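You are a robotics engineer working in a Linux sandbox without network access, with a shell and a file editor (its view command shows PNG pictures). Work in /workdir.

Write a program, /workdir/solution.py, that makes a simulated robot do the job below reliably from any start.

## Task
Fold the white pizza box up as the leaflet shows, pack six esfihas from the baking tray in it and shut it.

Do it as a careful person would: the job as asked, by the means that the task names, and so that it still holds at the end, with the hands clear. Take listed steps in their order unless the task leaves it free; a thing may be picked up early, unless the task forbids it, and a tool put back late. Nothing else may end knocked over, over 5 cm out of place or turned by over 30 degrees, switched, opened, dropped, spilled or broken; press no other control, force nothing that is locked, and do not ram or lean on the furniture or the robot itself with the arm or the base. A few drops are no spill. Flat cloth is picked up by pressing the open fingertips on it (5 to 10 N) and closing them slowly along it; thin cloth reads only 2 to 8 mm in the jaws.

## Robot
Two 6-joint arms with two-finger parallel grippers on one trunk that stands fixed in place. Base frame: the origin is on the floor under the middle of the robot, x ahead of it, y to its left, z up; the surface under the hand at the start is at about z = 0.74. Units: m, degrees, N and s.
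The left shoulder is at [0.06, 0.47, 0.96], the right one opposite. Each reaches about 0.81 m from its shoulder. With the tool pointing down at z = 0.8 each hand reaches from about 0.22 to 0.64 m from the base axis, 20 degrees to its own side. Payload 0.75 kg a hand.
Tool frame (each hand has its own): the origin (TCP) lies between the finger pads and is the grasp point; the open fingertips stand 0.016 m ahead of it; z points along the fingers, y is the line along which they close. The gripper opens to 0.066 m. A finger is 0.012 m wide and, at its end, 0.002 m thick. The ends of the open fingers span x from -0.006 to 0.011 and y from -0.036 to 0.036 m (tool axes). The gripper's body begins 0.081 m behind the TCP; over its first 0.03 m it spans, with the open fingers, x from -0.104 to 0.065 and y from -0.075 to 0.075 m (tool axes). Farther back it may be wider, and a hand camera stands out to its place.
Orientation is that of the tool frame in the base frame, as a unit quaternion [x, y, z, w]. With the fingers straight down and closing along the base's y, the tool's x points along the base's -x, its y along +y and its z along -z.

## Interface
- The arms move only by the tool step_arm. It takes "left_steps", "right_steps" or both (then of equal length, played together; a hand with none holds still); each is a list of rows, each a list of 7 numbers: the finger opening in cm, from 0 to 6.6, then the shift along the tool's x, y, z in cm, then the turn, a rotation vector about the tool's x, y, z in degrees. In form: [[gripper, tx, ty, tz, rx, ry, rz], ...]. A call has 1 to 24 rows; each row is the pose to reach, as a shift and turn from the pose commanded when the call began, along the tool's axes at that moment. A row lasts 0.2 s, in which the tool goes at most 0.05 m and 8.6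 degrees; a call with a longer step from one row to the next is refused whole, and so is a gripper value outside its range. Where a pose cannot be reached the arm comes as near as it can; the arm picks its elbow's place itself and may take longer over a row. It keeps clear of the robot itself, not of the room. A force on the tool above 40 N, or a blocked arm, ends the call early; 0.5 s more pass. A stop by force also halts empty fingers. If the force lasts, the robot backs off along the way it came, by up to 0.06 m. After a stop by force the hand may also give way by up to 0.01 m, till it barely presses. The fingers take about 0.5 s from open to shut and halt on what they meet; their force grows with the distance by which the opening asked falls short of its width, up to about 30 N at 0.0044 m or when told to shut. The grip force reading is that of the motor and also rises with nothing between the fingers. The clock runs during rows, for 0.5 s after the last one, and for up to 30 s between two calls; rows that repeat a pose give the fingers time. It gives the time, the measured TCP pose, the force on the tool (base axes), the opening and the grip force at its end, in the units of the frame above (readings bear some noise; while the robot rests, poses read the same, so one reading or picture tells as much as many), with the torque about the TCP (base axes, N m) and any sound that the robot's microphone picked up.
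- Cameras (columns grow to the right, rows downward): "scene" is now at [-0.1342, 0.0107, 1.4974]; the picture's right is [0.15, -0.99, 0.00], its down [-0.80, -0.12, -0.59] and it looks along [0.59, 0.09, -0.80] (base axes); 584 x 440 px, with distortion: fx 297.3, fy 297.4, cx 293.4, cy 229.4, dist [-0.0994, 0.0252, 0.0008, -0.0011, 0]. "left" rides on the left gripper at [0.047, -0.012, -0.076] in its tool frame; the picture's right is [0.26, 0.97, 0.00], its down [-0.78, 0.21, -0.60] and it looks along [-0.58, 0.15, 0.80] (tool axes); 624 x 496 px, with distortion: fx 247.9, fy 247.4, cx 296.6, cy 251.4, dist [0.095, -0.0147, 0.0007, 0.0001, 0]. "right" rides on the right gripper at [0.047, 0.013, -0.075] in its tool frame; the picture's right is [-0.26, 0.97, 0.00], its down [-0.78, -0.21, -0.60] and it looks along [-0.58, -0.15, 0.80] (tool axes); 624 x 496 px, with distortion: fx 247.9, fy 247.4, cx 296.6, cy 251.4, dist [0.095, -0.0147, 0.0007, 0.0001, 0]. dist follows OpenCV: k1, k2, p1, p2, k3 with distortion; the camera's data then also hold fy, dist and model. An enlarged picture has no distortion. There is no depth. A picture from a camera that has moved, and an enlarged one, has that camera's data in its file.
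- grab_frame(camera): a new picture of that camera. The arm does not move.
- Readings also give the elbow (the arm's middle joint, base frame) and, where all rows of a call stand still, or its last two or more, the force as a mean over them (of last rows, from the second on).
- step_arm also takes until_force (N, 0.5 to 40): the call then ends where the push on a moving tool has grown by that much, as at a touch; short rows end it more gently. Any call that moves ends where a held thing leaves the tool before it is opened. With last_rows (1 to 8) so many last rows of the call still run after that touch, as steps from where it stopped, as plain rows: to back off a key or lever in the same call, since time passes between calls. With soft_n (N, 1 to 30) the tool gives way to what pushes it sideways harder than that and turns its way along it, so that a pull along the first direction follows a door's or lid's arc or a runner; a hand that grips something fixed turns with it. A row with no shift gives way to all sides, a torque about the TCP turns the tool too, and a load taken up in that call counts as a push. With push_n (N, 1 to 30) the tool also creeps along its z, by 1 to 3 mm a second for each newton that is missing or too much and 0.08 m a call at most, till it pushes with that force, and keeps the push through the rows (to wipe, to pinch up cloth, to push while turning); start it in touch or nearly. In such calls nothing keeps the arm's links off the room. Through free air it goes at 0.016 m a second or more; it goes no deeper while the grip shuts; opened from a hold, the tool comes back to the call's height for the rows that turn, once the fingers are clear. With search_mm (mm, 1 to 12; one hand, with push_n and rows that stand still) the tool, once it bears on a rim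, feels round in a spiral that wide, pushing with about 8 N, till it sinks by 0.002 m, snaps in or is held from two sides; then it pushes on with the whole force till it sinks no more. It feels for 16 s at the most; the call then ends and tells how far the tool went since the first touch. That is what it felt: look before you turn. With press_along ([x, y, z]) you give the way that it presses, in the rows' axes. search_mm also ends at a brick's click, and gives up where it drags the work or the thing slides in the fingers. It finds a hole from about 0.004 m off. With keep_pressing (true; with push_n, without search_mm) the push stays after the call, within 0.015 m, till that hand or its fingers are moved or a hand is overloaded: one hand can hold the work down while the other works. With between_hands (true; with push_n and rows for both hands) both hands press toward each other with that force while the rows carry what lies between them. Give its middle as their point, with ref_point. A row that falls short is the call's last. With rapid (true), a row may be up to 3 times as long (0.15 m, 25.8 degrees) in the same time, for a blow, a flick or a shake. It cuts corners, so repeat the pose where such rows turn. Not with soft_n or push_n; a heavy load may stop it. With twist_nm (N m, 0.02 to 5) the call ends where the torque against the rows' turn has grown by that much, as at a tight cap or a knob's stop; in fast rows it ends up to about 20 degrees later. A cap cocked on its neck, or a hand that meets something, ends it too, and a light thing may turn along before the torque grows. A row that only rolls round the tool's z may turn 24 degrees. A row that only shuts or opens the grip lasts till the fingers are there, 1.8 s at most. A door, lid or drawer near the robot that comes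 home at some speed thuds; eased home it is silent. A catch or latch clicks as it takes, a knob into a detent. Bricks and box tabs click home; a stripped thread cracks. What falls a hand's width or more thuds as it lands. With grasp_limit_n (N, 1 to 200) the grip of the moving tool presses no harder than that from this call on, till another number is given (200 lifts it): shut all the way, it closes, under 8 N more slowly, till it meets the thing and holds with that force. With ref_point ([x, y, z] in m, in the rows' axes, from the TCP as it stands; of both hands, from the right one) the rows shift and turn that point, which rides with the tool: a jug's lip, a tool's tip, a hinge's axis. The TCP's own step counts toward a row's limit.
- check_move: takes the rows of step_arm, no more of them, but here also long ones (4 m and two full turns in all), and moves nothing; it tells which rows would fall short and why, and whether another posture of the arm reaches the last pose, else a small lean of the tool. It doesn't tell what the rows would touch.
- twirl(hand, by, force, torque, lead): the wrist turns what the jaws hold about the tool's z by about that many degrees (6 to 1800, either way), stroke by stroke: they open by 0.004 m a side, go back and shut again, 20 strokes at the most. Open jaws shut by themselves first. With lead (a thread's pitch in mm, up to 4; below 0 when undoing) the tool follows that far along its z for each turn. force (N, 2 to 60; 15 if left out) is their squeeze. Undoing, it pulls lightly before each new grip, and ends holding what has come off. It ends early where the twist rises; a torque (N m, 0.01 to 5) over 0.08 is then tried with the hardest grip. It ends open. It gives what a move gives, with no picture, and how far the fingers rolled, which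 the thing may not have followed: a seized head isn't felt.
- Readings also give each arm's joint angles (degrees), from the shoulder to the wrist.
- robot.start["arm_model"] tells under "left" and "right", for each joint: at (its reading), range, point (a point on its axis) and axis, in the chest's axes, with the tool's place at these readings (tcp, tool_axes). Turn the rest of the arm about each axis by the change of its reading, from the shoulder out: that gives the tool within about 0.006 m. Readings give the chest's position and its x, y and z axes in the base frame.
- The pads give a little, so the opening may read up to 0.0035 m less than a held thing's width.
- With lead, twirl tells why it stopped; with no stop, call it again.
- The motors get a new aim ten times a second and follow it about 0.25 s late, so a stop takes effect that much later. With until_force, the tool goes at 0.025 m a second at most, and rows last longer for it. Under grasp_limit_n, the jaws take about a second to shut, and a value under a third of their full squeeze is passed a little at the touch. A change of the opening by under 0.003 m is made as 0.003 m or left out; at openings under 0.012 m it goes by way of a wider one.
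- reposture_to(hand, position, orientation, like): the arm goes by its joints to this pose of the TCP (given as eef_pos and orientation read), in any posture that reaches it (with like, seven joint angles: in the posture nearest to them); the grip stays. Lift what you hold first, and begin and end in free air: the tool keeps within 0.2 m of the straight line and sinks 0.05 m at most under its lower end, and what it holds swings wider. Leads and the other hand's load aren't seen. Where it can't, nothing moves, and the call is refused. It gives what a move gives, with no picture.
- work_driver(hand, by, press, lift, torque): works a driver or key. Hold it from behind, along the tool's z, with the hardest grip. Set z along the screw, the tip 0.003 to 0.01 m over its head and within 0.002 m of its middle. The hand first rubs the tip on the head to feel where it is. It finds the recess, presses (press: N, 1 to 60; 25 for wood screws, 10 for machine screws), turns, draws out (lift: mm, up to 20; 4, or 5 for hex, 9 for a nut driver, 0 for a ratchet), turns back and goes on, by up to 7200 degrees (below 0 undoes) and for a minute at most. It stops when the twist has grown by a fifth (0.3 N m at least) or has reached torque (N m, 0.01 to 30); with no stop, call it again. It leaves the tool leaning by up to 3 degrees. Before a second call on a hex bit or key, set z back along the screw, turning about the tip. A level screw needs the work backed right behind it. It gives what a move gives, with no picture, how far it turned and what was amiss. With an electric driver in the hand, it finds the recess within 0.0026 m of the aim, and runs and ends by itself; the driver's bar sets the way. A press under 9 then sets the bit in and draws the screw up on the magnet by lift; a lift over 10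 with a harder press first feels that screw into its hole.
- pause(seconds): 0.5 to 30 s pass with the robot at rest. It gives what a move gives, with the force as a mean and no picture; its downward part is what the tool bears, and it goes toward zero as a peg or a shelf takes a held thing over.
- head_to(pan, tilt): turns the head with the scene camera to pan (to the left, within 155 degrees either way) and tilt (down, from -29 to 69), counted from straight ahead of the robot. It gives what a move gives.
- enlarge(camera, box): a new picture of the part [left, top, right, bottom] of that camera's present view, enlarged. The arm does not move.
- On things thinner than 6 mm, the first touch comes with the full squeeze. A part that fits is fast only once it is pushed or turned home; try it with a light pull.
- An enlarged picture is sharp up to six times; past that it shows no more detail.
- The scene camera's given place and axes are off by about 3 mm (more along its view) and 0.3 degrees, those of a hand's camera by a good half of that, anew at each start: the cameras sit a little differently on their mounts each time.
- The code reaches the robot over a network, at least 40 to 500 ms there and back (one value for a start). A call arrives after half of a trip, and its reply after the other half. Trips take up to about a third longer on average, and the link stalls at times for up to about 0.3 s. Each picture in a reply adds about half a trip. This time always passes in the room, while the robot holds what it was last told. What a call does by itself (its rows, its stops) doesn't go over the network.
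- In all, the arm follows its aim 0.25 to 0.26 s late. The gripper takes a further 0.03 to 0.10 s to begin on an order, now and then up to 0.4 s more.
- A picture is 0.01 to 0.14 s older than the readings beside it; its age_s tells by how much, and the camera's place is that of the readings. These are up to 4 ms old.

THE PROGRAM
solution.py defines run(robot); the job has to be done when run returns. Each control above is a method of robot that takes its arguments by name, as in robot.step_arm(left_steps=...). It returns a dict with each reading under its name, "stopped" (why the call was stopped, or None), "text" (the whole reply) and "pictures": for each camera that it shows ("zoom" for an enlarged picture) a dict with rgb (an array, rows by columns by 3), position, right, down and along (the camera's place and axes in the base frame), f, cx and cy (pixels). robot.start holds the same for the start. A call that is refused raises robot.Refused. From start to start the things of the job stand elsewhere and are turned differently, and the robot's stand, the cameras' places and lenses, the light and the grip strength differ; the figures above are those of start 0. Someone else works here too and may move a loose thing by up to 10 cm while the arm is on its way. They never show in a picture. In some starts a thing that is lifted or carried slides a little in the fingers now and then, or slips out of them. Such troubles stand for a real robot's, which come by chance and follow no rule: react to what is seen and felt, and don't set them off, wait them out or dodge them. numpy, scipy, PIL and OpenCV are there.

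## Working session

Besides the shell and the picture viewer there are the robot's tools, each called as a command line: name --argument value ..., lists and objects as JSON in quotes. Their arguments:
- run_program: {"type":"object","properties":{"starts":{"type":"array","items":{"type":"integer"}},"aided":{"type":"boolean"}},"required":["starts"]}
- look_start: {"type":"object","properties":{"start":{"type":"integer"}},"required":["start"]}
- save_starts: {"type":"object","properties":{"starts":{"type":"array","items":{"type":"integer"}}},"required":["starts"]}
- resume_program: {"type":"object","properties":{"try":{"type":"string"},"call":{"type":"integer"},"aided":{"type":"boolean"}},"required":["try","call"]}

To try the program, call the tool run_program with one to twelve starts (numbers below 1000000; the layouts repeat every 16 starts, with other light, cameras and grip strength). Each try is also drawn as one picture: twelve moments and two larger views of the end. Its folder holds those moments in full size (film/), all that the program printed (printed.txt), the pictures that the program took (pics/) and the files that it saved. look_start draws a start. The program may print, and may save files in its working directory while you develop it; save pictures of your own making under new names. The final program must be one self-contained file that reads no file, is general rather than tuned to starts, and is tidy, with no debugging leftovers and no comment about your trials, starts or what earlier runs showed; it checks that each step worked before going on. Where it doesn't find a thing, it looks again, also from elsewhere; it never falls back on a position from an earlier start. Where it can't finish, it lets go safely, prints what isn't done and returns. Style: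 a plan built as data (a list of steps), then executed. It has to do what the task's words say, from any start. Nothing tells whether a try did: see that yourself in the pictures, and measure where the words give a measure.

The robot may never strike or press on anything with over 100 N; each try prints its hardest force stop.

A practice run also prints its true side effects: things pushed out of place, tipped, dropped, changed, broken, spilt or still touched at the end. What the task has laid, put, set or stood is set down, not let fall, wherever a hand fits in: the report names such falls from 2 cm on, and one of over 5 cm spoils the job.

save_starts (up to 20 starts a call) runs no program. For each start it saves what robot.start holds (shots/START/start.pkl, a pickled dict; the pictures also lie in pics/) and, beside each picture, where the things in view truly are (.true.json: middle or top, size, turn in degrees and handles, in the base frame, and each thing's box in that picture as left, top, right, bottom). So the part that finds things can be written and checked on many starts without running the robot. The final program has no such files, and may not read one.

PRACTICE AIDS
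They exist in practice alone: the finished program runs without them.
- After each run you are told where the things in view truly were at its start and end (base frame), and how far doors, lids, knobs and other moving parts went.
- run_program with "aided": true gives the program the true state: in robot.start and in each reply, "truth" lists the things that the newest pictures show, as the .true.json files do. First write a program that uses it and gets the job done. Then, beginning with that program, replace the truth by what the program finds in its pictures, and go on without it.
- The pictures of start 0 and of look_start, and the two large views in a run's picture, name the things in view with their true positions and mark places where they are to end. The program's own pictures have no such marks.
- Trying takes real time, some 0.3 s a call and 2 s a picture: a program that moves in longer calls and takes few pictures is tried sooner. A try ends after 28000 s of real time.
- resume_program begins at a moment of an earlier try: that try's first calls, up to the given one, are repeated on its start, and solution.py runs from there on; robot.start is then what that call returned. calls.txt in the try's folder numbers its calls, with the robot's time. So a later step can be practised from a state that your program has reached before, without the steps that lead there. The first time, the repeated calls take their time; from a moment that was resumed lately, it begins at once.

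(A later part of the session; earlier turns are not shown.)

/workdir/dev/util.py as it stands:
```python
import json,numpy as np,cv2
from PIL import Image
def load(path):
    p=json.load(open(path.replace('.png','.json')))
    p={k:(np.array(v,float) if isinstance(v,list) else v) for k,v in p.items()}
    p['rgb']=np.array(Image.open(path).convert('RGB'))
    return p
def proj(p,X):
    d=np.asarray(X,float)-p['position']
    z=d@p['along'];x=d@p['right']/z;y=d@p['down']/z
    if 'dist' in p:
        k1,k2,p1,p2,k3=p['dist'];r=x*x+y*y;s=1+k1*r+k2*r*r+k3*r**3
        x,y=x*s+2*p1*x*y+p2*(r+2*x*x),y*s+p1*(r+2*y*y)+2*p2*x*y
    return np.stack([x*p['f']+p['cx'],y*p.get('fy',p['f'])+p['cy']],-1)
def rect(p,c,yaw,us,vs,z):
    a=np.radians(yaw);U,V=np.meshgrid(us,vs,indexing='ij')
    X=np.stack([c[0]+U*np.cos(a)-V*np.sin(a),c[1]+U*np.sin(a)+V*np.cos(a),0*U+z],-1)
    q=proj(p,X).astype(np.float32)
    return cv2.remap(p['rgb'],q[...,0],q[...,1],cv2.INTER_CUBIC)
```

```bash
cd /workdir/dev; cat piv.py
```

```text
UP=np.array([0,0,1.])
def swing(p,R,O,axis,deg): Q=rot(axis,deg); return O+Q@(p-O),Q@R
class Fold:
    """Plane across a crease: s outward from the hinge, z up from the table (mm); lean>0 tips the hand inward."""
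    def __init__(f,b,u,v,out,sg=1,gam=0):
        f.O=b.W(u,v,0); f.out=b.B@np.array([out[0],out[1],0.]); f.ax=np.cross(UP,-f.out); f.sg=sg; f.gam=gam
    def R(f,lean): return rot(f.ax,lean)@rot(f.out,f.gam)@frame(-UP,f.out*f.sg)
    def at(f,s,z,lean,g,which=0,gc=None):
        """which: -1 inner tip (A), +1 outer tip (B), 0 middle at (s,z)"""
        R=f.R(lean); return f.O+(f.out*s+UP*z-which*f.sg*R[:,1]*g/2)/1000,R,(g if gc is None else gc)/1000
    def tip(f,L,which=0):
        p,R=L.pose(); p=p+which*f.sg*R[:,1]*L.b.last[L.h+'_gripper_width']/2-f.O; return p@f.out*1000,p[2]*1000
    def pick(f,L,s,leans):
        def make(o): f.sg=o; return [f.at(s,10,l,40)[:2] for l in leans]
        f.sg=L.choose(make); return f
def width(L): return L.b.last[L.h+'_gripper_width']*1000
def pry(b,L,f,se,press,sq,leans,out=7,push=3,dg=9,verbose=True,turn=4,flat=-1.5):
    f.pick(L,se-33,range(-10,leans[-1]+6,6))
    L.go(*f.at(se+out,60,-7,66,1)); L.path([f.at(se+out,20,-7,66,1)]); f.O[2]+=L.touch(f.at(se+out,0,-7,66,1)[0],1)-0.001
    L.path([f.at(se-push,0,-7,66,1)],force=(0,0,-2),step=0.004); sb=f.tip(L,1)[0]
    L.path([f.at(sb,0,flat,66,1)],force=(0,0,-press)); sa=f.tip(L,-1)[0]
    L.send([L.qc],[0.066-(dg+3)/1000],grasp_limit_n=sq)
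    if verbose: L.show('shut')
    for lean in leans:
        w=width(L); L.path([f.at(sa,3,lean,w-1,-1,w-dg)],force=(0,0,-press),turn=turn)
        if verbose or lean==leans[-1]: L.show('lean %d'%lean)
        if b.last[L.h+'_gripper_force']<1.0: break
    sa=f.tip(L,-1)[0]; w=width(L); L.path([f.at(sa,3,lean,w,-1),f.at(sa,3,lean-10,min(66,w+15),-1)],force=(0,0,-5),grasp_limit_n=200,start=f.at(sa,3,lean,w,-1)[:2]); L.path([f.at(sa-2,12,lean-15,66,-1),f.at(sa-2,60,lean/3,66,-1)]); b.sync(); L.show('up')
def drag(b,x,y,at=(0,60)):
    L=b.L; b.sync(); P=b.W(at[0],at[1],3); R=b.B@DOWN; d=np.array([x,y,0.74])-b.c; L.want=False
    L.go(P+[0,0,0.08],R); L.move(P+[0,0,0.02],grip=0.066); L.touch(P,2); p=L.goal[0]; L.move(p,force=(0,0,-12))
    L.move(p+d+unit(d)*0.01,force=(0,0,-12),step=0.02); L.move(L.goal[0]+[0,0,0.07]); b.sync(); L.show('dragged')
    if b.last.get('mock'): b.c=np.array([x,y,.74]); b.sync=lambda:0
def angle(b,n,d=0): return b.angles().get(n,d) if not b.last.get('mock') else d
def carry(b,L,x,y,yaw,lift=0.004):
    p,R=L.goal; c0=b.c.copy(); y0=np.degrees(np.arctan2(b.B[1,0],b.B[0,0])); c1=np.array([x,y,0.74]); way=[]
    for t in np.linspace(0,1,6):
        Q=rot(UP,(yaw-y0)*t); way.append((c0+(c1-c0)*t+Q@(p-c0)+UP*lift,Q@R))
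    L.path(way+[(way[-1][0]-UP*lift,way[-1][1])],step=0.02); b.c=c1; b.B=rot(UP,yaw)
    if b.last.get('mock'): b.sync=lambda:0
    b.sync()
def earcarry(b,u,sv,x,y,yaw):
    L=b.L; f=Fold(b,u,103*sv,(0,sv)); f.pick(L,30,[-42])
    L.go(*f.at(70,45,-42,28,1)); L.path([f.at(64,8,-42,28,1)]); L.settle(); L.path([f.at(50,2,-42,28,1),f.at(26,2,-42,28,1)],step=0.006)
    L.path([f.at(15,17.5,-42,6)]); L.send([L.qc],[0],grasp_limit_n=12); L.show('pinch')
    carry(b,L,x,y,yaw); L.show('carried')
    f=Fold(b,u,103*sv,(0,sv),f.sg); L.path([f.at(26,3,-42,28,1)],grasp_limit_n=200); L.path([f.at(60,3,-42,28,1),f.at(70,50,-42,28,1)]); b.sync(); L.show('off')
def cs(a): return np.cos(np.radians(a)),np.sin(np.radians(a))
def held(f,lean,r,g=3,gc=0): c,s=cs(90+lean); return f.at(r*c,1.5+r*s,lean,g,0,gc)
def bite(b,L,f,th,lean,Lf=41.8,ra=8,slack=12,press=5,grip=200):
    c,s=cs(th); A=np.array([ra*c-1.5*s,1.5+ra*s+1.5*c]); E=np.array([Lf*c+1.5*s,1.5+Lf*s-1.5*c]); c,s=cs(lean); g=(E-A)@[c,s]; D=(E-A)@[-s,c]; M=A+np.array([c,s])*g/2; back=np.array([-s,c])
    L.go(*f.at(*(M+back*(D+20)),lean,g+slack+6)); L.path([f.at(*(M+back*(D+8)),lean,g+slack+6)]); L.settle(); L.path([f.at(*M,lean,g+slack)]); L.path([f.at(*M,lean,g)],grasp_limit_n=grip)
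    r=Lf-D; L.path([held(f,lean,r)],force=(0,0,-press),step=0.003); L.show('bit D=%.0f'%D); return r
def turn(b,L,f,r,leans,press=8,verbose=True):
    for l in leans:
        l0=np.degrees(np.arcsin(L.goal[1][:,2]@f.out)); L.path([held(f,x,r) for x in np.linspace(l0,l,int(abs(l-l0)/7)+2)[1:]],force=(0,0,-press),turn=8)
        if verbose: L.show('turn %d'%l)
def letgo(b,L,f,r,th):
    turn(b,L,f,r,[th-90],3,False); L.path([held(f,th-90,r,16,16)]); L.path([held(f,th-90,65,16,16)]); b.sync(); L.show('off')

def side(b,su,v=50):
    L=b.L; n='right side' if su>0 else 'left side'
    pry(b,L,Fold(b,101.5*su,135,(su,0)),40,20,12,(12,24,36),push=1,verbose=False); c,s=cs(angle(b,n,20))
    pry(b,L,Fold(b,101.5*su,v,(su,0)),41.8*c+1.5*s,20,10,(12,24,36,46),push=0,verbose=False,dg=7)
    f=Fold(b,101.5*su,v,(su,0)).pick(L,0,range(-20,55,10)); r=bite(b,L,f,angle(b,n,38),-20); turn(b,L,f,7,[20,50]); letgo(b,L,f,7,78)
def shift(b,x,y,yaw,th=82,sides=(1,-1)):
    L=b.L; y0=np.degrees(np.arctan2(b.B[1,0],b.B[0,0])); c1=np.array([x,y,.74])
    def make(o):
        p,R,g=held(Fold(b,101.5*o[0],o[1],(o[0],0),o[2]),th-90,17)
        return [(b.c+(c1-b.c)*t+rot(UP,(yaw-y0)*t)@(p-b.c),rot(UP,(yaw-y0)*t)@R) for t in np.linspace(0,1,5)]
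    su,v,sg=L.choose(make,[(su,v,sg) for v in(50,0) for su in sides for sg in(1,-1)],False); f=Fold(b,101.5*su,v,(su,0),sg)
    L.go(*held(f,th-90,65,32,32)); L.path([held(f,th-90,17,32,32)]); L.send([L.qc],[0],grasp_limit_n=200); carry(b,L,x,y,yaw,0.002)
    L.fingers(0.026); L.move(L.goal[0]-L.goal[1][:,2]*0.05); b.sync(); L.show('shifted')
def ear(b,su,sv,top=148,back=85,press=10,rho=36,z=18):
    L=b.L; n=('right' if su>0 else 'left'); th=max(80,angle(b,n+' side',75)); e0=angle(b,n+(' back ear' if sv>0 else ' front ear'),0)
    H=b.W(101.5*su,103*sv,1.5); U=b.B[:,0]*su; V=b.B[:,1]*sv
    def at(e,th,r,g,sg):
        c,s=cs(th); a=U*c+UP*s; n=-U*s+UP*c; c,s=cs(e); return H+(a*r+(V*c+n*s)*rho)/1000,frame(-a,(n*c-V*s)*sg),g/1000
    sg=L.choose(lambda o:[at(e,min(87,th+e/4),z,0,o)[:2] for e in range(0,top+1,12)])
    L.go(*at(e0,th,64,32,sg)); L.path([at(e0,th,z,32,sg)]); L.fingers(0)
    way=lambda a,c:[at(e,min(87,th+e/4),z,0,sg) for e in np.linspace(a,c,int(abs(c-a)/10)+2)[1:]]
    L.path(way(e0,90),force=(0,0,-press),turn=8)
    L.path(way(90,top),force=(0,0,-press),turn=8)
    L.path(way(top,back),force=(0,0,-press/2),turn=8); L.path([at(back,th+3,z,16,sg)]); L.path([at(back,th+3,68,16,sg)]); b.sync(); L.show('ear off')
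def refresh(b): b.look(0,60,20,130)
def pitch(b,su,sv,top,press=8,rho=30):
    L=b.L; f=Fold(b,(101.5-rho+5)*su,106.5*sv,(0,sv)).pick(L,0,range(0,-top-5,-10))
    def at(l,g,r=15): c,s=cs(l); return f.at(-3.5*c-r*s,1.5+r*c-3.5*s,l,g)
    L.go(*f.at(0,72,0,30)); L.path([f.at(0,17,0,30)]); L.path([at(0,0)]); L.path([at(0,0,11)],force=(0,0,-press))
    for l in(top/2,top):
        l0=np.degrees(np.arcsin(L.goal[1][:,2]@f.out)); L.path([at(x,0,11) for x in np.linspace(l0,-l,4)[1:]],force=(0,0,-press)); L.show('pitch %d'%l)
    L.path([at(x,0,11) for x in np.linspace(-top,0,6)[1:]],force=(0,0,-3)); L.path([at(0,20,14)]); L.path([f.at(0,75,0,20)]); b.sync(); L.show('off')
def strip(b,d=(10,1,1)):
    """hinge points and end of the front strip as (s outward from its root, z)"""
    a=np.cumsum([angle(b,n,x) for n,x in zip(('front wall','wall top','inner wall'),d)]); P=[np.array([0,1.5])]
    for l,t in zip((42.8,7.3,38.9),a): P.append(P[-1]+l*np.array(cs(t)))
    return np.array(P),a
def curl1(b,lean=-48,top=52,press=6,share=0.4):
    L=b.L; f=Fold(b,0,-156.6,(0,-1)).pick(L,5,range(lean,top+8,10)); P,a=strip(b); se,ze=P[3][0]-50.1,P[3][1]-1.5; sb=se-(ze-1)*np.tan(np.radians(-lean))
    L.go(*f.at(se+14,50,lean,34,1)); L.path([f.at(se+10,8,lean,34,1)]); L.settle(); L.path([f.at(se,1.5,lean,34,1),f.at(sb,1.5,lean,34,1)],step=0.006)
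    r=39-min(28,(ze-1)/cs(lean)[0])
    def at(l,r,g=3,gc=0): c,s=cs(90+l); c2,s2=cs((90+l)*share); return f.at(r*c+7.3*(c2-1),3+r*s+7.3*s2,l,g,0,gc)
    L.path([at(lean,r)],step=0.004); L.show('bit %d'%r)
    for l0,l1 in((lean,0),(0,top)): L.path([at(l,r) for l in np.linspace(l0,l1,8)[1:]],force=(0,0,-press),turn=8); L.show('turn %d'%l1)
    L.path([at(l,r) for l in np.linspace(top,-10,9)[1:]],force=(0,0,-2),turn=8); L.path([at(-10,r,18,18)]); L.path([at(-10,65,18,18)]); b.sync(); L.show('off')
def frontpry(b,leans,press=18,sq=9):
    P,a=strip(b,(10,30,40)); pry(b,b.L,Fold(b,0,-106.5,(0,-1)),P[1:3,0].max()+1.5,press,sq,leans,out=max(7,P[3,0]-P[2,0]),push=0,dg=7)
def chain(f,a,r,lean=None,g=3,gc=0,dz=0):
    """fingers on the inner wall, r from its hinge, with the strip at absolute angles a"""
    P=np.array([0,1.5+dz])+42.8*np.array(cs(a[0]))+7.3*np.array(cs(a[1]))+r*np.array(cs(a[2]))
    return f.at(*P,a[2]-90 if lean is None else lean,g,0,gc)
def raise1(b,lean=-48,r=16):
    L=b.L; f=Fold(b,0,-106.5,(0,-1)); P,a=strip(b); se,ze=P[3][0],P[3][1]-1.5
    def make(o): f.sg=o; return [f.at(se,2,lean,34,1)[:2]]+[chain(f,(min(76,t-20),t-30,t),28)[:2] for t in range(40,165,10)]
    f.sg=L.choose(make); sb=se-(39-r)*cs(90+lean)[0]; zb=ze-(39-r)*cs(90+lean)[1]
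    L.go(*f.at(se+14,50,lean,30,1)); L.path([f.at(se+10,8,lean,30,1)]); L.settle(); L.path([f.at(se,max(1.5,zb),lean,30,1),f.at(sb,max(1.5,zb),lean,30,1)],step=0.006)
    t0=90+lean; L.path([chain(f,(t0-22,t0-11,t0),r)],step=0.004)
    L.path([chain(f,(t-28,t-14,t),r) for t in np.linspace(t0+8,105,9)],turn=8); L.show('up')
    L.path([chain(f,(t*.8-4,t*.9-2,t),r) for t in np.linspace(95,t0,8)],turn=8); L.path([chain(f,(30,36,t0),r,g=18,gc=18)]); b.sync(); L.show('loose'); b.L.sg=f.sg
def raise2(b,lean=-48,r=28,top=103):
    L=b.L; f=Fold(b,0,-106.5,(0,-1),L.sg); P,a=strip(b,(25,6,6)); c,s=cs(90+lean); M=P[1]-np.array([c,s])*(42.8-r)+np.array([s,-c])*3
    L.path([f.at(*M,lean,18)],step=0.006); L.show('deep'); L.path([held(f,lean,r)],step=0.004,force=(0,0,-3)); L.show('bit')
    turn(b,L,f,r,[top-90],5); turn(b,L,f,r,[-28],2); L.path([held(f,-28,r,16,16)]); b.sync(); f=Fold(b,0,-106.5,(0,-1),L.sg); L.path([held(f,-30,72,18,18)]); L.show('out')
def front(b): b.sync(); return Fold(b,0,-106.5,(0,-1),b.L.sg)
def over(b,r=28,top=162):
    L=b.L; f=front(b); P,a=strip(b,(48,8,8)); L.path([chain(f,a,r,g=14,gc=14)]); L.path([chain(f,a,r)])
    def ang(t): t1=a[0]+(t-a[2])*0.27; return t1,t1+(t-t1)*0.62,t
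    L.path([chain(f,ang(t),r) for t in np.linspace(a[2]+8,top,13)],turn=8,force=(0,0,-5)); L.show('over'); f=front(b); l=top-90
    x,z=f.tip(L,1); print(x,z); L.path([f.at(x,z-2,l,8,1),f.at(x-1,z-8,l-6,14,1),f.at(x-1,43,l-20,20,1)],force=(0,0,-4),step=0.004); L.show('down'); f=front(b); x,z=f.tip(L,1); print(x,z); b.look(0,-100,20,60)
    L.path([f.at(-25,41,30,24,1),f.at(-25,39,-4,24,1)],force=(0,0,-5)); L.show('upright'); f=front(b); print(f.tip(L,1)); b.look(0,-100,20,60)
def tuck(b):
    L=b.L; f=front(b)
    L.path([f.at(-26,38,-4,2,1)],force=(0,0,-5),step=0.002); L.path([f.at(-28,37,22,2,-1)],force=(0,0,-5)); L.show('closed'); L.path([f.at(-28,37,22,g,-1) for g in range(8,54,6)],force=(0,0,-5)); L.show('swapped'); f=front(b); print(f.tip(L,-1))
    L.path([f.at(-30,36,6,48,-1),f.at(-29,33,0,36,-1),f.at(-26,26,0,29,-1)],force=(0,0,-4),step=0.005); L.show('half'); b.look(0,-100,20,60); f=front(b); print(f.tip(L,-1))
    L.path([f.at(-20,20,0,22,-1),f.at(-9,16,0,10,-1,6)],force=(0,0,-4),step=0.004); L.show('shut')
    L.path([f.at(-9,9,0,10,-1,6)],force=(0,0,-12),step=0.004); L.show('pressed'); b.look(0,-100,20,60)
    L.fingers(0.02); L.show('open'); L.fingers(0.04); L.move(L.goal[0]+[0,0,0.08]); L.show('off'); b.look(0,-100,20,60)
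def overbend(b,L,f,r,top,press=8):
    """from a shallow pinch: turn, then the outer tip carries the flap on while the inner one stands on the card"""
    turn(b,L,f,r,[54],press,False); way=[]
    for phi,g in((146,14),(148,22),((148+top)/2,24),(top,24)):
        c,s=cs(phi); z=3+r*s; way.append(f.at(r*c,z-1,min(54,np.degrees(np.arcsin(min(1,(z-3)/g)))),g,1))
    L.path(way,force=(0,0,-press-3),step=0.004); L.show('flat'); print(np.round(f.tip(L,1)),np.round(f.tip(L,-1)))
    L.path([f.at(r*cs(150)[0],3+r*cs(150)[1],15,24,1),f.at(-12,30,5,26,1),f.at(8,36,0,30,1),f.at(12,65,0,30,1)]); b.sync(); L.show('off')
def side3(b,su,v=30,top=160,r=28):
    L=b.L; th=angle(b,'right side' if su>0 else 'left side',72); f=Fold(b,101.5*su,v,(su,0)).pick(L,0,range(-10,60,8)); l=max(th-90,-10)
    L.go(*held(f,l,65,26,26)); L.path([held(f,l,r,26,26)]); L.settle(); L.fingers(0); overbend(b,L,f,r,top)
def fold(b,L,f,a,th0,top,Lf=41.8,press=18,short=4,verbose=True):
    """inner tip stands on the card, a inside the crease; the outer finger draws the flap over"""
    f.pick(L,-a+20,range(-5,52,8)); way=[]; A=np.array([-a,3.]); rt=Lf-12
    for phi in np.arange(th0,top+6,6).clip(0,top):
        c,s=cs(phi); n=np.array([s,-c])*1.5+[0,1.5]
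        if phi<=135: l=min(45,(phi-th0)*0.95); g=(n+Lf*np.array([c,s])-A)@cs(l); rt=min(Lf-10,(A+g*np.array(cs(l))-n)@[c,s])
        else: d=n+rt*np.array([c,s])-A; l=min(45,np.degrees(np.arctan2(d[1],d[0]))); g=np.hypot(*d); rt-=0.8
        way.append((l,min(66,g)))
    L.go(*f.at(-a,60,0,66,-1)); L.path([f.at(-a,15,0,66,-1)]); f.O[2]+=L.touch(f.at(-a,3,0,66,-1)[0],2)-0.001; L.path([f.at(-a,3,0,66,-1)],force=(0,0,-press))
    n=len(way)*2//3
    for part in(way[:n],way[n:]):
        L.path([f.at(-a,3,l,g,-1,g-short) for l,g in part],force=(0,0,-press),turn=8)
        if verbose: L.show('fold l=%.0f g=%.0f'%part[-1]); print(np.round(f.tip(L,1)),np.round(f.tip(L,-1)))
    a=-f.tip(L,-1)[0]; g0=width(L); L.path([f.at(-a,3,l,g,-1) for l,g in zip([30,35,35,30,22,14,6,0],np.linspace(g0+4,66,8))],force=(0,0,-press*0.6),turn=8)
    L.path([f.at(-a+4,15,0,66,-1),f.at(-a+4,60,0,66,-1)]); b.sync(); L.show('off')
def side3(b,su,v=30,top=162):
    fold(b,b.L,Fold(b,101.5*su,v,(su,0)),45,angle(b,'right side' if su>0 else 'left side',72),top)
def tuck(b):
    L=b.L; f=front(b)
    L.path([f.at(-26,38,-4,2,1)],force=(0,0,-5),step=0.002); L.path([f.at(-28,36,20,2,-1),f.at(-28,36,42,2,-1)],force=(0,0,-5)); L.show('closed'); L.path([f.at(-28,36,42,g,-1) for g in range(8,50,6)],force=(0,0,-5)); L.show('swapped'); f=front(b); print(f.tip(L,-1))
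    L.path([f.at(-29,35,20,46,-1),f.at(-29,34,0,42,-1),f.at(-29,31,0,33,-1),f.at(-26,26,0,29,-1)],force=(0,0,-4),step=0.005); L.show('half'); b.look(0,-100,20,60); f=front(b); print(f.tip(L,-1))
    L.path([f.at(-20,20,0,22,-1),f.at(-9,16,0,10,-1,6)],force=(0,0,-4),step=0.004); L.show('shut')
    L.path([f.at(-9,9,0,10,-1,6)],force=(0,0,-12),step=0.004); L.show('pressed'); b.look(0,-100,20,60)
    L.fingers(0.02); L.show('open'); L.fingers(0.04); L.move(L.goal[0]+[0,0,0.08]); L.show('off'); b.look(0,-100,20,60)
def over(b,r=18,top=160):
    L=b.L; f=front(b); P,a=strip(b,(48,8,8)); L.path([chain(f,a,r,g=14,gc=14)]); L.path([chain(f,a,r)])
    def ang(t): t1=a[0]+(t-a[2])*0.25; return t1,t1+(t-t1)*0.6,t
    L.path([chain(f,ang(t),r) for t in np.linspace(a[2]+8,top,13)],turn=8,force=(0,0,-5)); L.show('over'); l=top-90
    x,z=f.tip(L,1); print(x,z); F=(0,0,-8); x1=x-6; z1=49
    L.path([f.at(x,z-1,l,8,1),f.at(x-2,z-2,l-8,18,1),f.at(x-4,z1,l-22,28,1),f.at(x1,z1,30,30,1),f.at(x1,z1,-6,30,1)],force=F,step=0.004,turn=7); L.show('upright'); print(f.tip(L,1)); b.look(0,-100,20,60)
    L.path([f.at(x1,z1,-6,2,1)],force=F,step=0.002); L.path([f.at(x1-2,z1,28,2,-1)],force=F); L.show('closed'); L.path([f.at(x1-2,z1,28,g,-1) for g in range(8,50,6)],force=F); L.show('swapped'); print(f.tip(L,-1))
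    L.path([f.at(x1-2,z1,-20,44,-1)],force=F); L.show('behind'); b.look(0,-100,20,60); L.x1=x1-2
def tuck(b):
    L=b.L; f=Fold(b,0,-106.5,(0,-1),L.sg); F=(0,0,-7)
    L.path([f.at(L.x1,46,-20,32,-1),f.at(-20,38,-12,27,-1),f.at(-22,28,0,25,-1)],force=F,step=0.004); L.show('half'); b.look(0,-100,20,60)
    L.path([f.at(-20,20,0,22,-1),f.at(-9,18,0,10,-1,6)],force=(0,0,-4),step=0.004); L.show('shut')
    L.path([f.at(-9,11,0,10,-1,6)],force=(0,0,-12),step=0.004); L.show('pressed'); b.look(0,-100,20,60)
    L.fingers(0.016); L.show('open'); L.fingers(0.04); L.move(L.goal[0]+[0,0,0.08]); L.show('off'); b.look(0,-100,20,60)
def tuck(b):
    L=b.L; f=Fold(b,0,-106.5,(0,-1),L.sg); F=(0,0,-6)
    L.path([f.at(L.x1,46,-20,32,-1),f.at(-21,38,-12,28,-1),f.at(-25,28,0,28,-1)],force=F,step=0.004); L.show('half')
    L.path([f.at(-25,19,0,28,-1)],force=(0,0,-3),step=0.004); L.show('low')
    L.path([f.at(-17,20,-2,19,-1)],step=0.002); L.show('riding')
    L.path([f.at(-9,22,-5,10,-1,5)],step=0.002); L.show('shut'); b.look(0,-100,20,60)
    L.fingers(0.016); L.show('open'); L.fingers(0.04); L.move(L.goal[0]+[0,0,0.08]); L.show('off'); b.look(0,-100,20,60)
def tuck(b):
    L=b.L; f=Fold(b,0,-106.5,(0,-1),L.sg); F=(0,0,-6)
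    L.path([f.at(L.x1,46,-20,32,-1),f.at(-21,38,-12,28,-1),f.at(-25,28,0,28,-1)],force=F,step=0.004); L.show('half')
    L.path([f.at(-26,16,0,29,-1),f.at(-26,5,0,29,-1)],force=(0,0,-4),step=0.004); L.show('low')
    L.path([f.at(-17,5,0,19,-1)],step=0.002); L.show('riding')
    L.path([f.at(-9,5,0,10,-1,6)],step=0.002); L.show('shut'); b.look(0,-100,20,60)
    L.path([f.at(-9,2,0,10,-1,6)],force=(0,0,-8),step=0.002); L.show('pressed')
    L.fingers(0.016); L.show('open'); L.fingers(0.04); L.move(L.goal[0]+[0,0,0.08]); L.show('off'); b.look(0,-100,20,60)
def over(b,r=22,top=162):
    L=b.L; f=front(b); P,a=strip(b,(48,8,8)); L.path([chain(f,a,r,g=14,gc=14)]); L.path([chain(f,a,r)])
    L.path([chain(f,(45,58,t),r) for t in np.linspace(a[2]+8,top,13)],turn=8,force=(0,0,-6)); L.show('over'); l=top-90
    L.path([chain(f,(66,82,top),r)],force=(0,0,-3),step=0.004); L.show('over2')
    x,z=f.tip(L,1); print(x,z); F=(0,0,-7); x1=-13; z1=52
    L.path([f.at(x,z-1,l,8,1),f.at(x-2,z-2,l-8,16,1),f.at((x+x1)/2,z1,l-22,26,1),f.at(x1,z1,30,26,1),f.at(x1,z1,-6,26,1)],force=F,step=0.004,turn=7); L.show('upright'); print(f.tip(L,1)); b.look(0,-100,20,60)
    L.path([f.at(x1,z1,-6,2,1)],force=F,step=0.002); L.path([f.at(x1-2,z1,28,2,-1)],force=F); L.show('closed'); L.path([f.at(x1-2,z1,28,g,-1) for g in range(8,50,6)],force=F); L.show('swapped'); print(f.tip(L,-1))
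    L.path([f.at(x1-2,z1,-20,44,-1)],force=F); L.show('behind'); b.look(0,-100,20,60); L.x1=x1-2
def tuck(b):
    L=b.L; f=Fold(b,0,-106.5,(0,-1),L.sg); F=(0,0,-6)
    L.path([f.at(L.x1,49,-20,32,-1),f.at(-20,41,-12,27,-1),f.at(-22,31,0,25,-1)],force=F,step=0.004); L.show('half')
    L.path([f.at(-21,20,0,24,-1)],force=(0,0,-4),step=0.004); L.show('low')
    L.path([f.at(-15,18,0,17,-1)],step=0.002); L.show('riding')
    L.path([f.at(-9,18,0,10,-1,7)],step=0.002); L.show('shut'); b.look(0,-100,20,60)
def homeA(b):
    L=b.L; f=Fold(b,0,-106.5,(0,-1),L.sg)
    L.path([f.at(-9,12,0,10,-1,7)],force=(0,0,-8),step=0.002); L.show('pressed')
    L.path([f.at(-9,9,0,10,-1,7)],force=(0,0,-14),step=0.002); L.show('pressed')
    L.fingers(0.016); L.show('open'); L.fingers(0.04); L.move(L.goal[0]+[0,0,0.08]); L.show('off'); b.look(0,-100,20,60)
def over(b,r=22,top=162,mid=126):
    L=b.L; f=front(b); P,a=strip(b,(48,8,8)); L.path([chain(f,a,r,g=14,gc=14)]); L.path([chain(f,a,r)])
    L.path([chain(f,(45,58,t),r) for t in np.linspace(a[2]+8,mid,9)],turn=8,force=(0,0,-6)); L.show('over'); l=top-90
    L.path([chain(f,(62,80,mid),r),chain(f,(72,92,mid+15),r),chain(f,(72,105,top),r)],force=(0,0,-4),step=0.004); L.show('over2')
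    x,z=f.tip(L,1); print(x,z); F=(0,0,-7); x1=-13; z1=52
    L.path([f.at(x,z-1,l,8,1),f.at(x-2,z-2,l-8,16,1),f.at((x+x1)/2,z1,l-22,26,1),f.at(x1,z1,30,26,1),f.at(x1,z1,-6,26,1)],force=F,step=0.004,turn=7); L.show('upright'); print(f.tip(L,1)); b.look(0,-100,20,60)
    L.path([f.at(x1,z1,-6,2,1)],force=F,step=0.002); L.path([f.at(x1-2,z1,28,2,-1)],force=F); L.show('closed'); L.path([f.at(x1-2,z1,28,g,-1) for g in range(8,50,6)],force=F); L.show('swapped'); print(f.tip(L,-1))
    L.path([f.at(x1-2,z1,-20,44,-1)],force=F); L.show('behind'); b.look(0,-100,20,60); L.x1=x1-2
def tuck(b):
    L=b.L; f=Fold(b,0,-106.5,(0,-1),L.sg); F=(0,0,-6)
    L.path([f.at(L.x1,49,-20,34,-1),f.at(-22,41,-12,30,-1),f.at(-25,32,0,28,-1)],force=F,step=0.004); L.show('half')
    L.path([f.at(-21,27,0,23,-1)],force=(0,0,-3),step=0.002); L.show('low')
    L.path([f.at(-15,25,0,17,-1)],step=0.002); L.show('riding')
    L.path([f.at(-9,25,0,10,-1,0)],step=0.002); L.show('shut'); b.look(0,-100,20,60)
def homeA(b):
    L=b.L; f=Fold(b,0,-106.5,(0,-1),L.sg)
    L.path([f.at(-9,21,0,10,-1,0)],force=(0,0,-8),step=0.002); L.show('pressed')
    L.path([f.at(-9,18,0,10,-1,0)],force=(0,0,-15),step=0.002); L.show('pressed')
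    L.fingers(0.016); L.show('open'); L.fingers(0.04); L.move(L.goal[0]+[0,0,0.08]); L.show('off'); b.look(0,-100,20,60)
def over(b,r=20,top=162,mid=138):
    L=b.L; f=front(b); P,a=strip(b,(48,8,8)); L.path([chain(f,a,r,g=14,gc=14)]); L.path([chain(f,a,r)])
    L.path([chain(f,(62,70,80),r),chain(f,(74,88,100),r),chain(f,(76,104,120),r),chain(f,(76,118,mid),r)],turn=8,force=(0,0,-4)); L.show('over'); l=top-90
    L.path([chain(f,(58,95,mid-10),r),chain(f,(45,84,mid-5),r),chain(f,(42,82,top),r)],force=(0,0,-6),step=0.006); L.show('over2')
    L.path([chain(f,(72,105,top),r)],force=(0,0,-3),step=0.006); L.show('over3')
    x,z=f.tip(L,1); print(x,z); F=(0,0,-7); x1=-14; z1=51
    L.path([f.at(x,z-1,l,8,1),f.at(x-2,z-2,l-8,18,1),f.at((x+x1)/2,z1,l-22,28,1),f.at(x1,z1,30,28,1),f.at(x1,z1,-6,28,1)],force=F,step=0.004,turn=7); L.show('upright'); print(f.tip(L,1)); b.look(0,-100,20,60)
    L.path([f.at(x1,z1,-6,2,1)],force=F,step=0.002); L.path([f.at(x1-2,z1,28,2,-1)],force=F); L.show('closed'); L.path([f.at(x1-2,z1,28,g,-1) for g in range(8,50,6)],force=F); L.show('swapped'); print(f.tip(L,-1))
    L.path([f.at(x1-2,z1,-20,44,-1)],force=F); L.show('behind'); b.look(0,-100,20,60); L.x1=x1-2
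def tuck(b):
    L=b.L; f=Fold(b,0,-106.5,(0,-1),L.sg); F=(0,0,-6)
    L.path([f.at(L.x1,49,-20,34,-1),f.at(-22,41,-12,30,-1),f.at(-26,31,0,29,-1)],force=F,step=0.004); L.show('half')
    L.path([f.at(-25,22,0,28,-1)],force=(0,0,-3),step=0.002); L.show('low')
    L.path([f.at(-17,14,0,19,-1)],step=0.002); L.show('riding')
    L.path([f.at(-9,14,0,10,-1,0)],step=0.002); L.show('shut'); b.look(0,-100,20,60)
def homeA(b):
    L=b.L; f=Fold(b,0,-106.5,(0,-1),L.sg)
    L.path([f.at(-9,10,0,10,-1,0)],force=(0,0,-8),step=0.002); L.show('pressed')
    L.path([f.at(-9,7,0,10,-1,0)],force=(0,0,-15),step=0.002); L.show('pressed')
    L.fingers(0.016); L.show('open'); L.fingers(0.04); L.move(L.goal[0]+[0,0,0.08]); L.show('off'); b.look(0,-100,20,60)
def tuck(b):
    L=b.L; f=front(b); F=(0,0,-6); x=f.tip(L,-1)[0]
    L.path([f.at(x,46,-20,14-x,-1),f.at(-21,38,-12,28,-1),f.at(-25,28,0,28,-1)],force=F,step=0.004); L.show('half'); f=front(b)
    L.path([f.at(-26,16,0,29,-1),f.at(-26,4.5,0,29,-1)],force=(0,0,-4),step=0.004); L.show('low')
    L.path([f.at(-26,4.5,12,36,-1)],force=(0,0,-1)); L.show('leant')
    L.path([f.at(-17,6.4,12,26,-1)],step=0.002); L.show('riding')
    L.path([f.at(-8,8.3,12,17,-1,8)],step=0.002); L.show('shut'); b.look(0,-100,20,60)
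def homeA(b):
    L=b.L
    for g in(14,17,20,24): L.fingers(g/1000); L.show('open')
    L.fingers(0.04); L.move(L.goal[0]+[0,0,0.08]); L.show('off'); b.look(0,-100,20,60)
def tuck(b):
    L=b.L; f=front(b); F=(0,0,-6); x=f.tip(L,-1)[0]
    L.path([f.at(x,46,-20,14-x,-1),f.at(-21,38,-12,28,-1),f.at(-25,28,0,28,-1)],force=F,step=0.004); L.show('half'); f=front(b)
    L.path([f.at(-26,16,0,29,-1),f.at(-26,7,0,28,-1),f.at(-24,4,0,25,-1,22)],force=(0,0,-5),step=0.004); L.show('low')
    L.path([f.at(-24,4,8,30.5,-1,27)],force=(0,0,-4),turn=2); L.show('leant')
    L.path([f.at(-17,5,8,23,-1,18)],step=0.002); L.show('riding')
    L.path([f.at(-8,6.2,8,15.3,-1,5)],step=0.002); L.show('shut'); b.look(0,-100,20,60)
def homeA(b):
    L=b.L
    for g in(12,16,20): L.fingers(g/1000); L.show('open')
    L.fingers(0.04); L.move(L.goal[0]+[0,0,0.08]); L.show('off'); b.look(0,-100,20,60)
def homeA(b):
    L=b.L; f=front(b); L.fingers(0); L.show('tight'); x,z=f.tip(L,-1); print(x,z)
    L.path([f.at(x,z-2,8,12,-1,0)],force=(0,0,-5)); L.show('down'); x,z=f.tip(L,-1); print(x,z)
    L.path([f.at(x,z-1.5,16,17,-1,0)],force=(0,0,-6),turn=3); L.show('lean')
    L.path([f.at(x+1,z-3,24,22,-1,0)],force=(0,0,-6),turn=3); L.show('lean'); b.look(0,-100,20,60)
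    for g in(26,32): L.fingers(g/1000); L.show('open')
    L.fingers(0.04); L.move(L.goal[0]+[0,0,0.08]); L.show('off'); b.look(0,-100,20,60)
def pressA(b):
    L=b.L; b.sync(); P=b.W(0,-99,49); sg=L.choose(lambda o:[(P,frame(-UP,b.B[:,0]*o))]); R=frame(-UP,b.B[:,0]*sg)
    L.go(P+UP*0.04,R,0.04); L.move(P+UP*0.008); L.settle()
    for F,z in((3,2),(6,3),(10,4),(15,5)): L.move(P-UP*z/1000,force=(0,0,-F)); L.show('press %d'%F)
    L.move(P+UP*0.05); L.show('off'); b.look(0,-100,20,60); L.show('off')
def homeA(b):
    L=b.L; f=front(b); x,z=f.tip(L,-1); print(x,z)
    for dz,F,S in((4,6,14),(6,10,14),(7,10,8),(7,10,5)):
        L.path([f.at(x,z-dz,8,10,-1,0)],force=(0,0,-F),grasp_limit_n=S); L.show('down'); print(np.round(f.tip(L,-1),1),[b.angles().get(k) for k in('front wall','wall top','inner wall')])
    b.look(0,-100,20,60); L.send([L.qc],[0.02],grasp_limit_n=200); L.show('open')
    L.fingers(0.04); L.move(L.goal[0]+[0,0,0.08]); L.show('off'); b.look(0,-100,20,60)
```

```bash
cd /workdir/dev; for i in 14 15 16 17 18 19 20; do echo "# e$i"; cat e$i.py; done; cat mock.py; cat fit0.py cal0.py; ls ../runs | tail -30; ls ../runs/058_start6 ../runs/058_start6/pics; tail -5 ../runs/058_start6/calls.txt
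```

```text
# e14
def ear1(b): b.R.jump(np.array([0.3,-0.4,0.95]),DOWN); pry(b,b.L,Fold(b,122,103,(0,1)),49.8,16,4,(18,34),verbose=False)
def move1(b): earcarry(b,122,1,0.345,0.125,0)
def lift1(b): pry(b,b.L,Fold(b,101.5,135,(1,0)),40,20,12,(10,20,30,40),push=1)
def lift2(b):
    a=np.radians(angle(b,'right side',20)); pry(b,b.L,Fold(b,101.5,50,(1,0)),41.8*np.cos(a)+1.5*np.sin(a),22,16,(10,20,30,40,48),push=0)
def run(robot): play(robot,[ear1,move1,lift1,lift2])
# e15
def lift2(b): pass
def bite3(b):
    L=b.L; f=Fold(b,101.5,50,(1,0)).pick(L,5,range(-20,31,10)); r=bite(b,L,f,angle(b,'right side',40),-20)
    turn(b,L,f,r,[-10]); carry(b,L,0.35,0.14,0); f=Fold(b,101.5,50,(1,0),f.sg); turn(b,L,f,r,[5,20]); letgo(b,L,f,r,70)
def bite4(b):
    L=b.L; f=Fold(b,101.5,50,(1,0)).pick(L,0,range(-20,55,10)); r=bite(b,L,f,angle(b,'right side',56),-20,ra=7)
    turn(b,L,f,r,[10,30,42,50]); b.cam('left'); b.look(101,50,20); letgo(b,L,f,r,80)
def run(robot): play(robot,[lift2,bite3,bite4])
# e16
def bite4(b): pass
def move2(b): shift(b,1,50,0.43,0.17,0)
def ear2(b): pry(b,b.L,Fold(b,-122,103,(0,1)),49.8,16,4,(20,38),verbose=False)
def side2(b): side(b,-1,70)
def move3(b): shift(b,-1,50,0.41,0.25,0)
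def earA(b): ear(b,-1,-1)
def run(robot): play(robot,[bite4,move2,ear2,side2,move3,earA])
# e17
def earA(b): pass
def earB(b): refresh(b); do(b,ear,-1,1)
def earC(b): refresh(b); do(b,ear,1,-1); refresh(b); do(b,ear,1,1)
def pitchF(b): do(b,pitch,-1,-1,40); refresh(b)
def run(robot): play(robot,[earA,earB,earC,pitchF])
# e18
def raiseB(b): b.L.sg=1
def overA(b): b.look(0,-100,20,60); over(b)
def tuckA(b): tuck(b)
def run(robot): play(robot,[raiseB,overA,tuckA])
# e19
def raiseA(b): b.L.sg=1
def raiseB(b): b.look(0,-100,20,60); raise2(b)
def overA(b): over(b)
def tuckA(b): tuck(b)
def run(robot): play(robot,[raiseA,raiseB,overA,tuckA])
# e20
def homeA(b): b.L.sg=1
def pressB(b): b.look(0,-100,20,60); pressA(b)
def run(robot): play(robot,[homeA,pressB])
"""dry run: python mock.py START [clock-state-file]; arms follow commands exactly"""
import sys,pickle,json,numpy as np,runpy,io,contextlib,os
from scipy.spatial.transform import Rotation as Rot
G=runpy.run_path('/workdir/solution.py'); ik,fk=G['ik'],G['fk']
class Robot:
    Refused=ValueError
    def __init__(s,n):
        s.start=pickle.load(open('/workdir/shots/%d/start.pkl'%n,'rb')); 
        import glob
        T=[]
        for f in glob.glob('/workdir/shots/%d/**/*scene*.true.json'%n,recursive=True): T=json.load(open(f))
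        s.start['truth']=T if isinstance(T,list) else T.get('things',T); s.start['stopped']=None; s.start['text']='clock'; s.start['mock']=1; s.s=dict(s.start); s.n=0; s.flip={}
    def set(s,h,p,R,g=None):
        q=ik(h,p,R,s.flip.get(h,False)); q=q+G['sagfr'](h,q)[0] if q is not None else None
        if q is None: raise RuntimeError('unreachable %s %s'%(h,p))
        s.cmd=getattr(s,'cmd',{}); s.cmd[h]=(p,R); p,R=fk(h,q)
        s.s=dict(s.s); s.s[h+'_eef_pos']=p.tolist(); s.s[h+'_orientation']=Rot.from_matrix(R).as_quat().tolist(); s.s[h+'_joint angles']=np.insert(q,2,0).tolist(); s.s['clock']+=0.0137
        s.s[h+'_gripper_force']=5
        if g is not None: s.s[h+'_gripper_width']=g
    def reposture_to(s,hand,position,orientation,like=None): s.n+=1; s.flip[hand]=like[5]<0; s.set(hand,np.array(position),Rot.from_quat(orientation).as_matrix()); return s.s
    def step_arm(s,**k):
        s.n+=1
        for h in('left','right'):
            if h+'_steps' in k:
                r=np.array(k[h+'_steps'][-1]); p,R=getattr(s,'cmd',{}).get(h) or (np.array(s.s[h+'_eef_pos']),Rot.from_quat(s.s[h+'_orientation']).as_matrix())
                s.set(h,p+R@r[1:4]/100,R@Rot.from_rotvec(np.radians(r[4:])).as_matrix(),r[0]/100)
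        return s.s
    def grab_frame(s,camera): return s.start
    def enlarge(s,camera,box): return {'pictures':{'zoom':None}}
    def pause(s,seconds): return s.s
    def head_to(s,pan,tilt): return s.s
r=Robot(int(sys.argv[1]))
if len(sys.argv)>2:
    T=[t for t in r.start['truth'] if t['name']=='white pizza box'][0]; x,y,w=map(float,sys.argv[2].split(',')); T['centre']=[x,y,.741]; T['yaw']=w
os.chdir('/tmp'); out=io.StringIO()
try:
    with contextlib.redirect_stdout(out): G['run'](r)
    print('mock ok, calls',r.n,[l[7:] for l in out.getvalue().split('\n') if l.startswith('choose')])
except Exception as e:
    import traceback; print('\n'.join(l[:120] for l in out.getvalue().split('\n')[-4:])); print(''.join(traceback.format_exc().split('\n  File')[-5:])[-900:])
from util import *
exec(open('lib0.py').read()); exec(open('kin.py').read())
from scipy.ndimage import map_coordinates,gaussian_filter
half=[(0,-195.5),(39,-195.5),(40,-198.5),(71,-198.5),(72,-195.5),(95.5,-195.5),(98.5,-149.3),(101.3,-149.3),(101.3,-110),(103.5,-110),(103.5,-157.7),(131.5,-157.7),(141.5,-137),(141.5,-103),(143.3,-103),(143.3,103),(141.5,103),(141.5,133),(131.5,152.8),(103.5,152.8),(103.5,104),(100.5,104),(100.5,150),(97.5,150),(97.5,155.5),(104,157.5),(113,166),(123,178),(131.5,192.5),(131.5,330),(97.5,344),(97.5,350.5),(92.5,350.5),(80.5,385),(0,385)]
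slot=[(37.5,-100.7),(37.5,-96),(73,-96),(73,-100.7),(37.5,-100.7)]
def samples():
    P=[];N=[]
    for poly in (half,slot):
      for a,b in zip(poly[:-1],poly[1:]):
        a=np.array(a);b=np.array(b);L=np.linalg.norm(b-a)
        if L<8: continue
        t=(b-a)/L;n=np.array([t[1],-t[0]])
        for s in np.linspace(2,L-2,max(2,int(L/4))):
            for m in (1,-1): P.append([*((a+t*s)*[m,1]),0]);N.append([*(n*[m,1]),0])
    return np.array(P)/1000,np.array(N)
P,N=samples()
def moved(p,x):
    R=Rot.from_rotvec(x[3:]).as_matrix(); q=dict(p); q['position']=p['position']+x[:3]
    for k in('right','down','along'): q[k]=R@p[k]
    return q
def fit(p,c,yaw,draw=None,x0=None):
    Rb=rot([0,0,1],yaw); X=P@Rb.T+[c[0],c[1],0.743]; Nw=N@Rb.T
    rgb=p['rgb'].astype(float); g=gaussian_filter(rgb[...,2],0.8); H,W=g.shape; wl=np.percentile(g,85)
    sat=gaussian_filter(rgb[...,0]-rgb[...,2],1)/(gaussian_filter(rgb[...,0],1)+5)
    x=np.zeros(6) if x0 is None else x0.copy()
    for rng in (30,30,20,12,8,5,3,2,2):
        cam=moved(p,x); ok=(X-cam['position'])@cam['along']>0.03
        q=proj(cam,X); t=proj(cam,X+np.cross([0,0,1],Nw)*1e-3)-q; n=np.stack([t[:,1],-t[:,0]],1); n/=np.linalg.norm(n,axis=1)[:,None]; n*=np.sign(((proj(cam,X+Nw*1e-3)-q)*n).sum(1))[:,None]
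        ok&=(q[:,0]>3)&(q[:,0]<W-4)&(q[:,1]>3)&(q[:,1]<H-4)
        d=(X-cam['position']); ok&=np.linalg.norm(d,axis=1)<2.2*(d@cam['along'])
        s=np.arange(-rng-1,rng+1.01,0.25); Q=q[:,None]+n[:,None]*s[None,:,None]
        I=map_coordinates(g,[Q[...,1],Q[...,0]],order=1,mode='nearest'); G=(I[:,:-4]-I[:,4:])/wl; j=G.argmax(1); off=s[j+2]; i=np.arange(len(j))
        e=q+n*off[:,None]; o=e+n*4; so=map_coordinates(sat,[o[:,1],o[:,0]],order=1,mode='nearest'); o2=e+n*10; go=map_coordinates(g,[o2[:,1],o2[:,0]],order=1,mode='nearest')/wl
        ok&=(G[i,j]>0.1)&((so>0.25)|(go>0.6))&(j>0)&(j<G.shape[1]-1)
        for it in range(4):
            f=lambda x:((proj(moved(p,x),X)-e)*n).sum(1)[ok]
            r=f(x); J=np.stack([(f(x+1e-5*k)-r)/1e-5 for k in np.eye(6)],1); w=1/(1+(r/(0.2*rng+0.1))**2)**2
            L=np.diag(1/np.array([.01]*3+[.06]*3)**2)*(rng/2)**2
            x-=np.linalg.solve(J.T@(J*w[:,None])+L,J.T@(w*r)+L@x)
    if draw:
        im=p['rgb'].copy()
        for a,k in zip(proj(moved(p,x),X),ok):
            if abs(a).max()<1e4: cv2.circle(im,tuple(int(round(v)) for v in a),1,(0,255,0) if k else (255,0,0),-1)
        Image.fromarray(im).save(draw)
    return x,(np.abs(r)<1).sum(),ok.sum(),np.median(np.abs(r))
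if __name__=='__main__':
    rec,T,am=pickle.load(open('../runs/004_start6/rec.pkl','rb')); np.set_printoptions(precision=1,suppress=True,linewidth=200)
    for i,(h,r,p,cmd) in enumerate(rec):
        q=jq(r,h); pf,Rf=fk(h,q); pr=np.array(r[h+'_eef_pos']); Rr=Rot.from_quat(r[h+'_orientation']).as_matrix()
        x,a,b,m=fit(p,[0.4127,0.1422],1.1,f'/tmp/f{i}.png'); R=Rot.from_rotvec(x[3:]).as_matrix(); pt=p['position']+x[:3]+R@(pr-p['position'])
        print(h,q,'fk',(pf-pr)*1000,'| dp',(pt-pr)*1000,'dw',np.degrees(x[3:]),a,b,round(m,2),'| qc-q',ik(h,*cmd)-q if ik(h,*cmd) is not None else None)
exec(open('fit0.py').read().split("if __name__")[0])
from scipy.optimize import least_squares
rec,T,am=pickle.load(open('../runs/004_start6/rec.pkl','rb')); np.set_printoptions(precision=1,suppress=True,linewidth=200)
for hand in('left','right'):
    D=[]
    for i,(h,r,p,cmd) in enumerate(rec):
        if h!=hand: continue
        q=jq(r,h); pr=np.array(r[h+'_eef_pos']); Rr=Rot.from_quat(r[h+'_orientation']).as_matrix(); q=ik(h,pr,Rr)
        x,a,b,m=fit(p,[0.4127,0.1422],1.1); R=Rot.from_rotvec(x[3:]).as_matrix(); pt=p['position']+x[:3]+R@(pr-p['position'])
        D.append((q,pt,R@Rr))
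    for name,mask in (('joints',[1]*6+[0]*9),('joints+tool',[1]*9+[0]*6),('j+tool+base',[1]*12+[0]*3),('j+tool+base+toolrot',[1]*15)):
        def res(x,pr=True):
            x=x*mask;o=[]
            for q,pt,Rt in D:
                p,R=fk(hand,q+x[:6]); p=p+R@x[6:9]/1000+x[9:12]/1000; R=R@Rot.from_rotvec(np.radians(x[12:15])).as_matrix()
                o+=[(p-pt)*1000,np.degrees(Rot.from_matrix(R@Rt.T).as_rotvec())*4]
            return np.concatenate(o+([x*0.1] if pr else []))
        s=least_squares(res,np.zeros(15)); r=res(s.x,False).reshape(-1,6)
        print(hand,name,s.x,'rms',np.sqrt((r**2).mean(0)))
029_start6
030_start6
031_start6
032_start6
033_start6
034_start6
035_start6
036_start6
037_start6
038_start6
039_start6
040_start6
041_start6
042_start6
043_start6
044_start6
045_start6
046_start6
047_start6
048_start6
049_start6
050_start6
051_start6
052_start6
053_start6
054_start6
055_start6
056_start6
057_start6
058_start6
../runs/058_start6:
calls.txt
film
film.png
pics
printed.txt
solution.py

../runs/058_start6/pics:
379_scene.json
379_scene.png
380_zoom.json
380_zoom.png
391_zoom.json
391_zoom.png
326 582.8 s step_arm
327 583.9 s step_arm
328 585.0 s step_arm
329 587.0 s step_arm
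330 587.2 s enlarge
```

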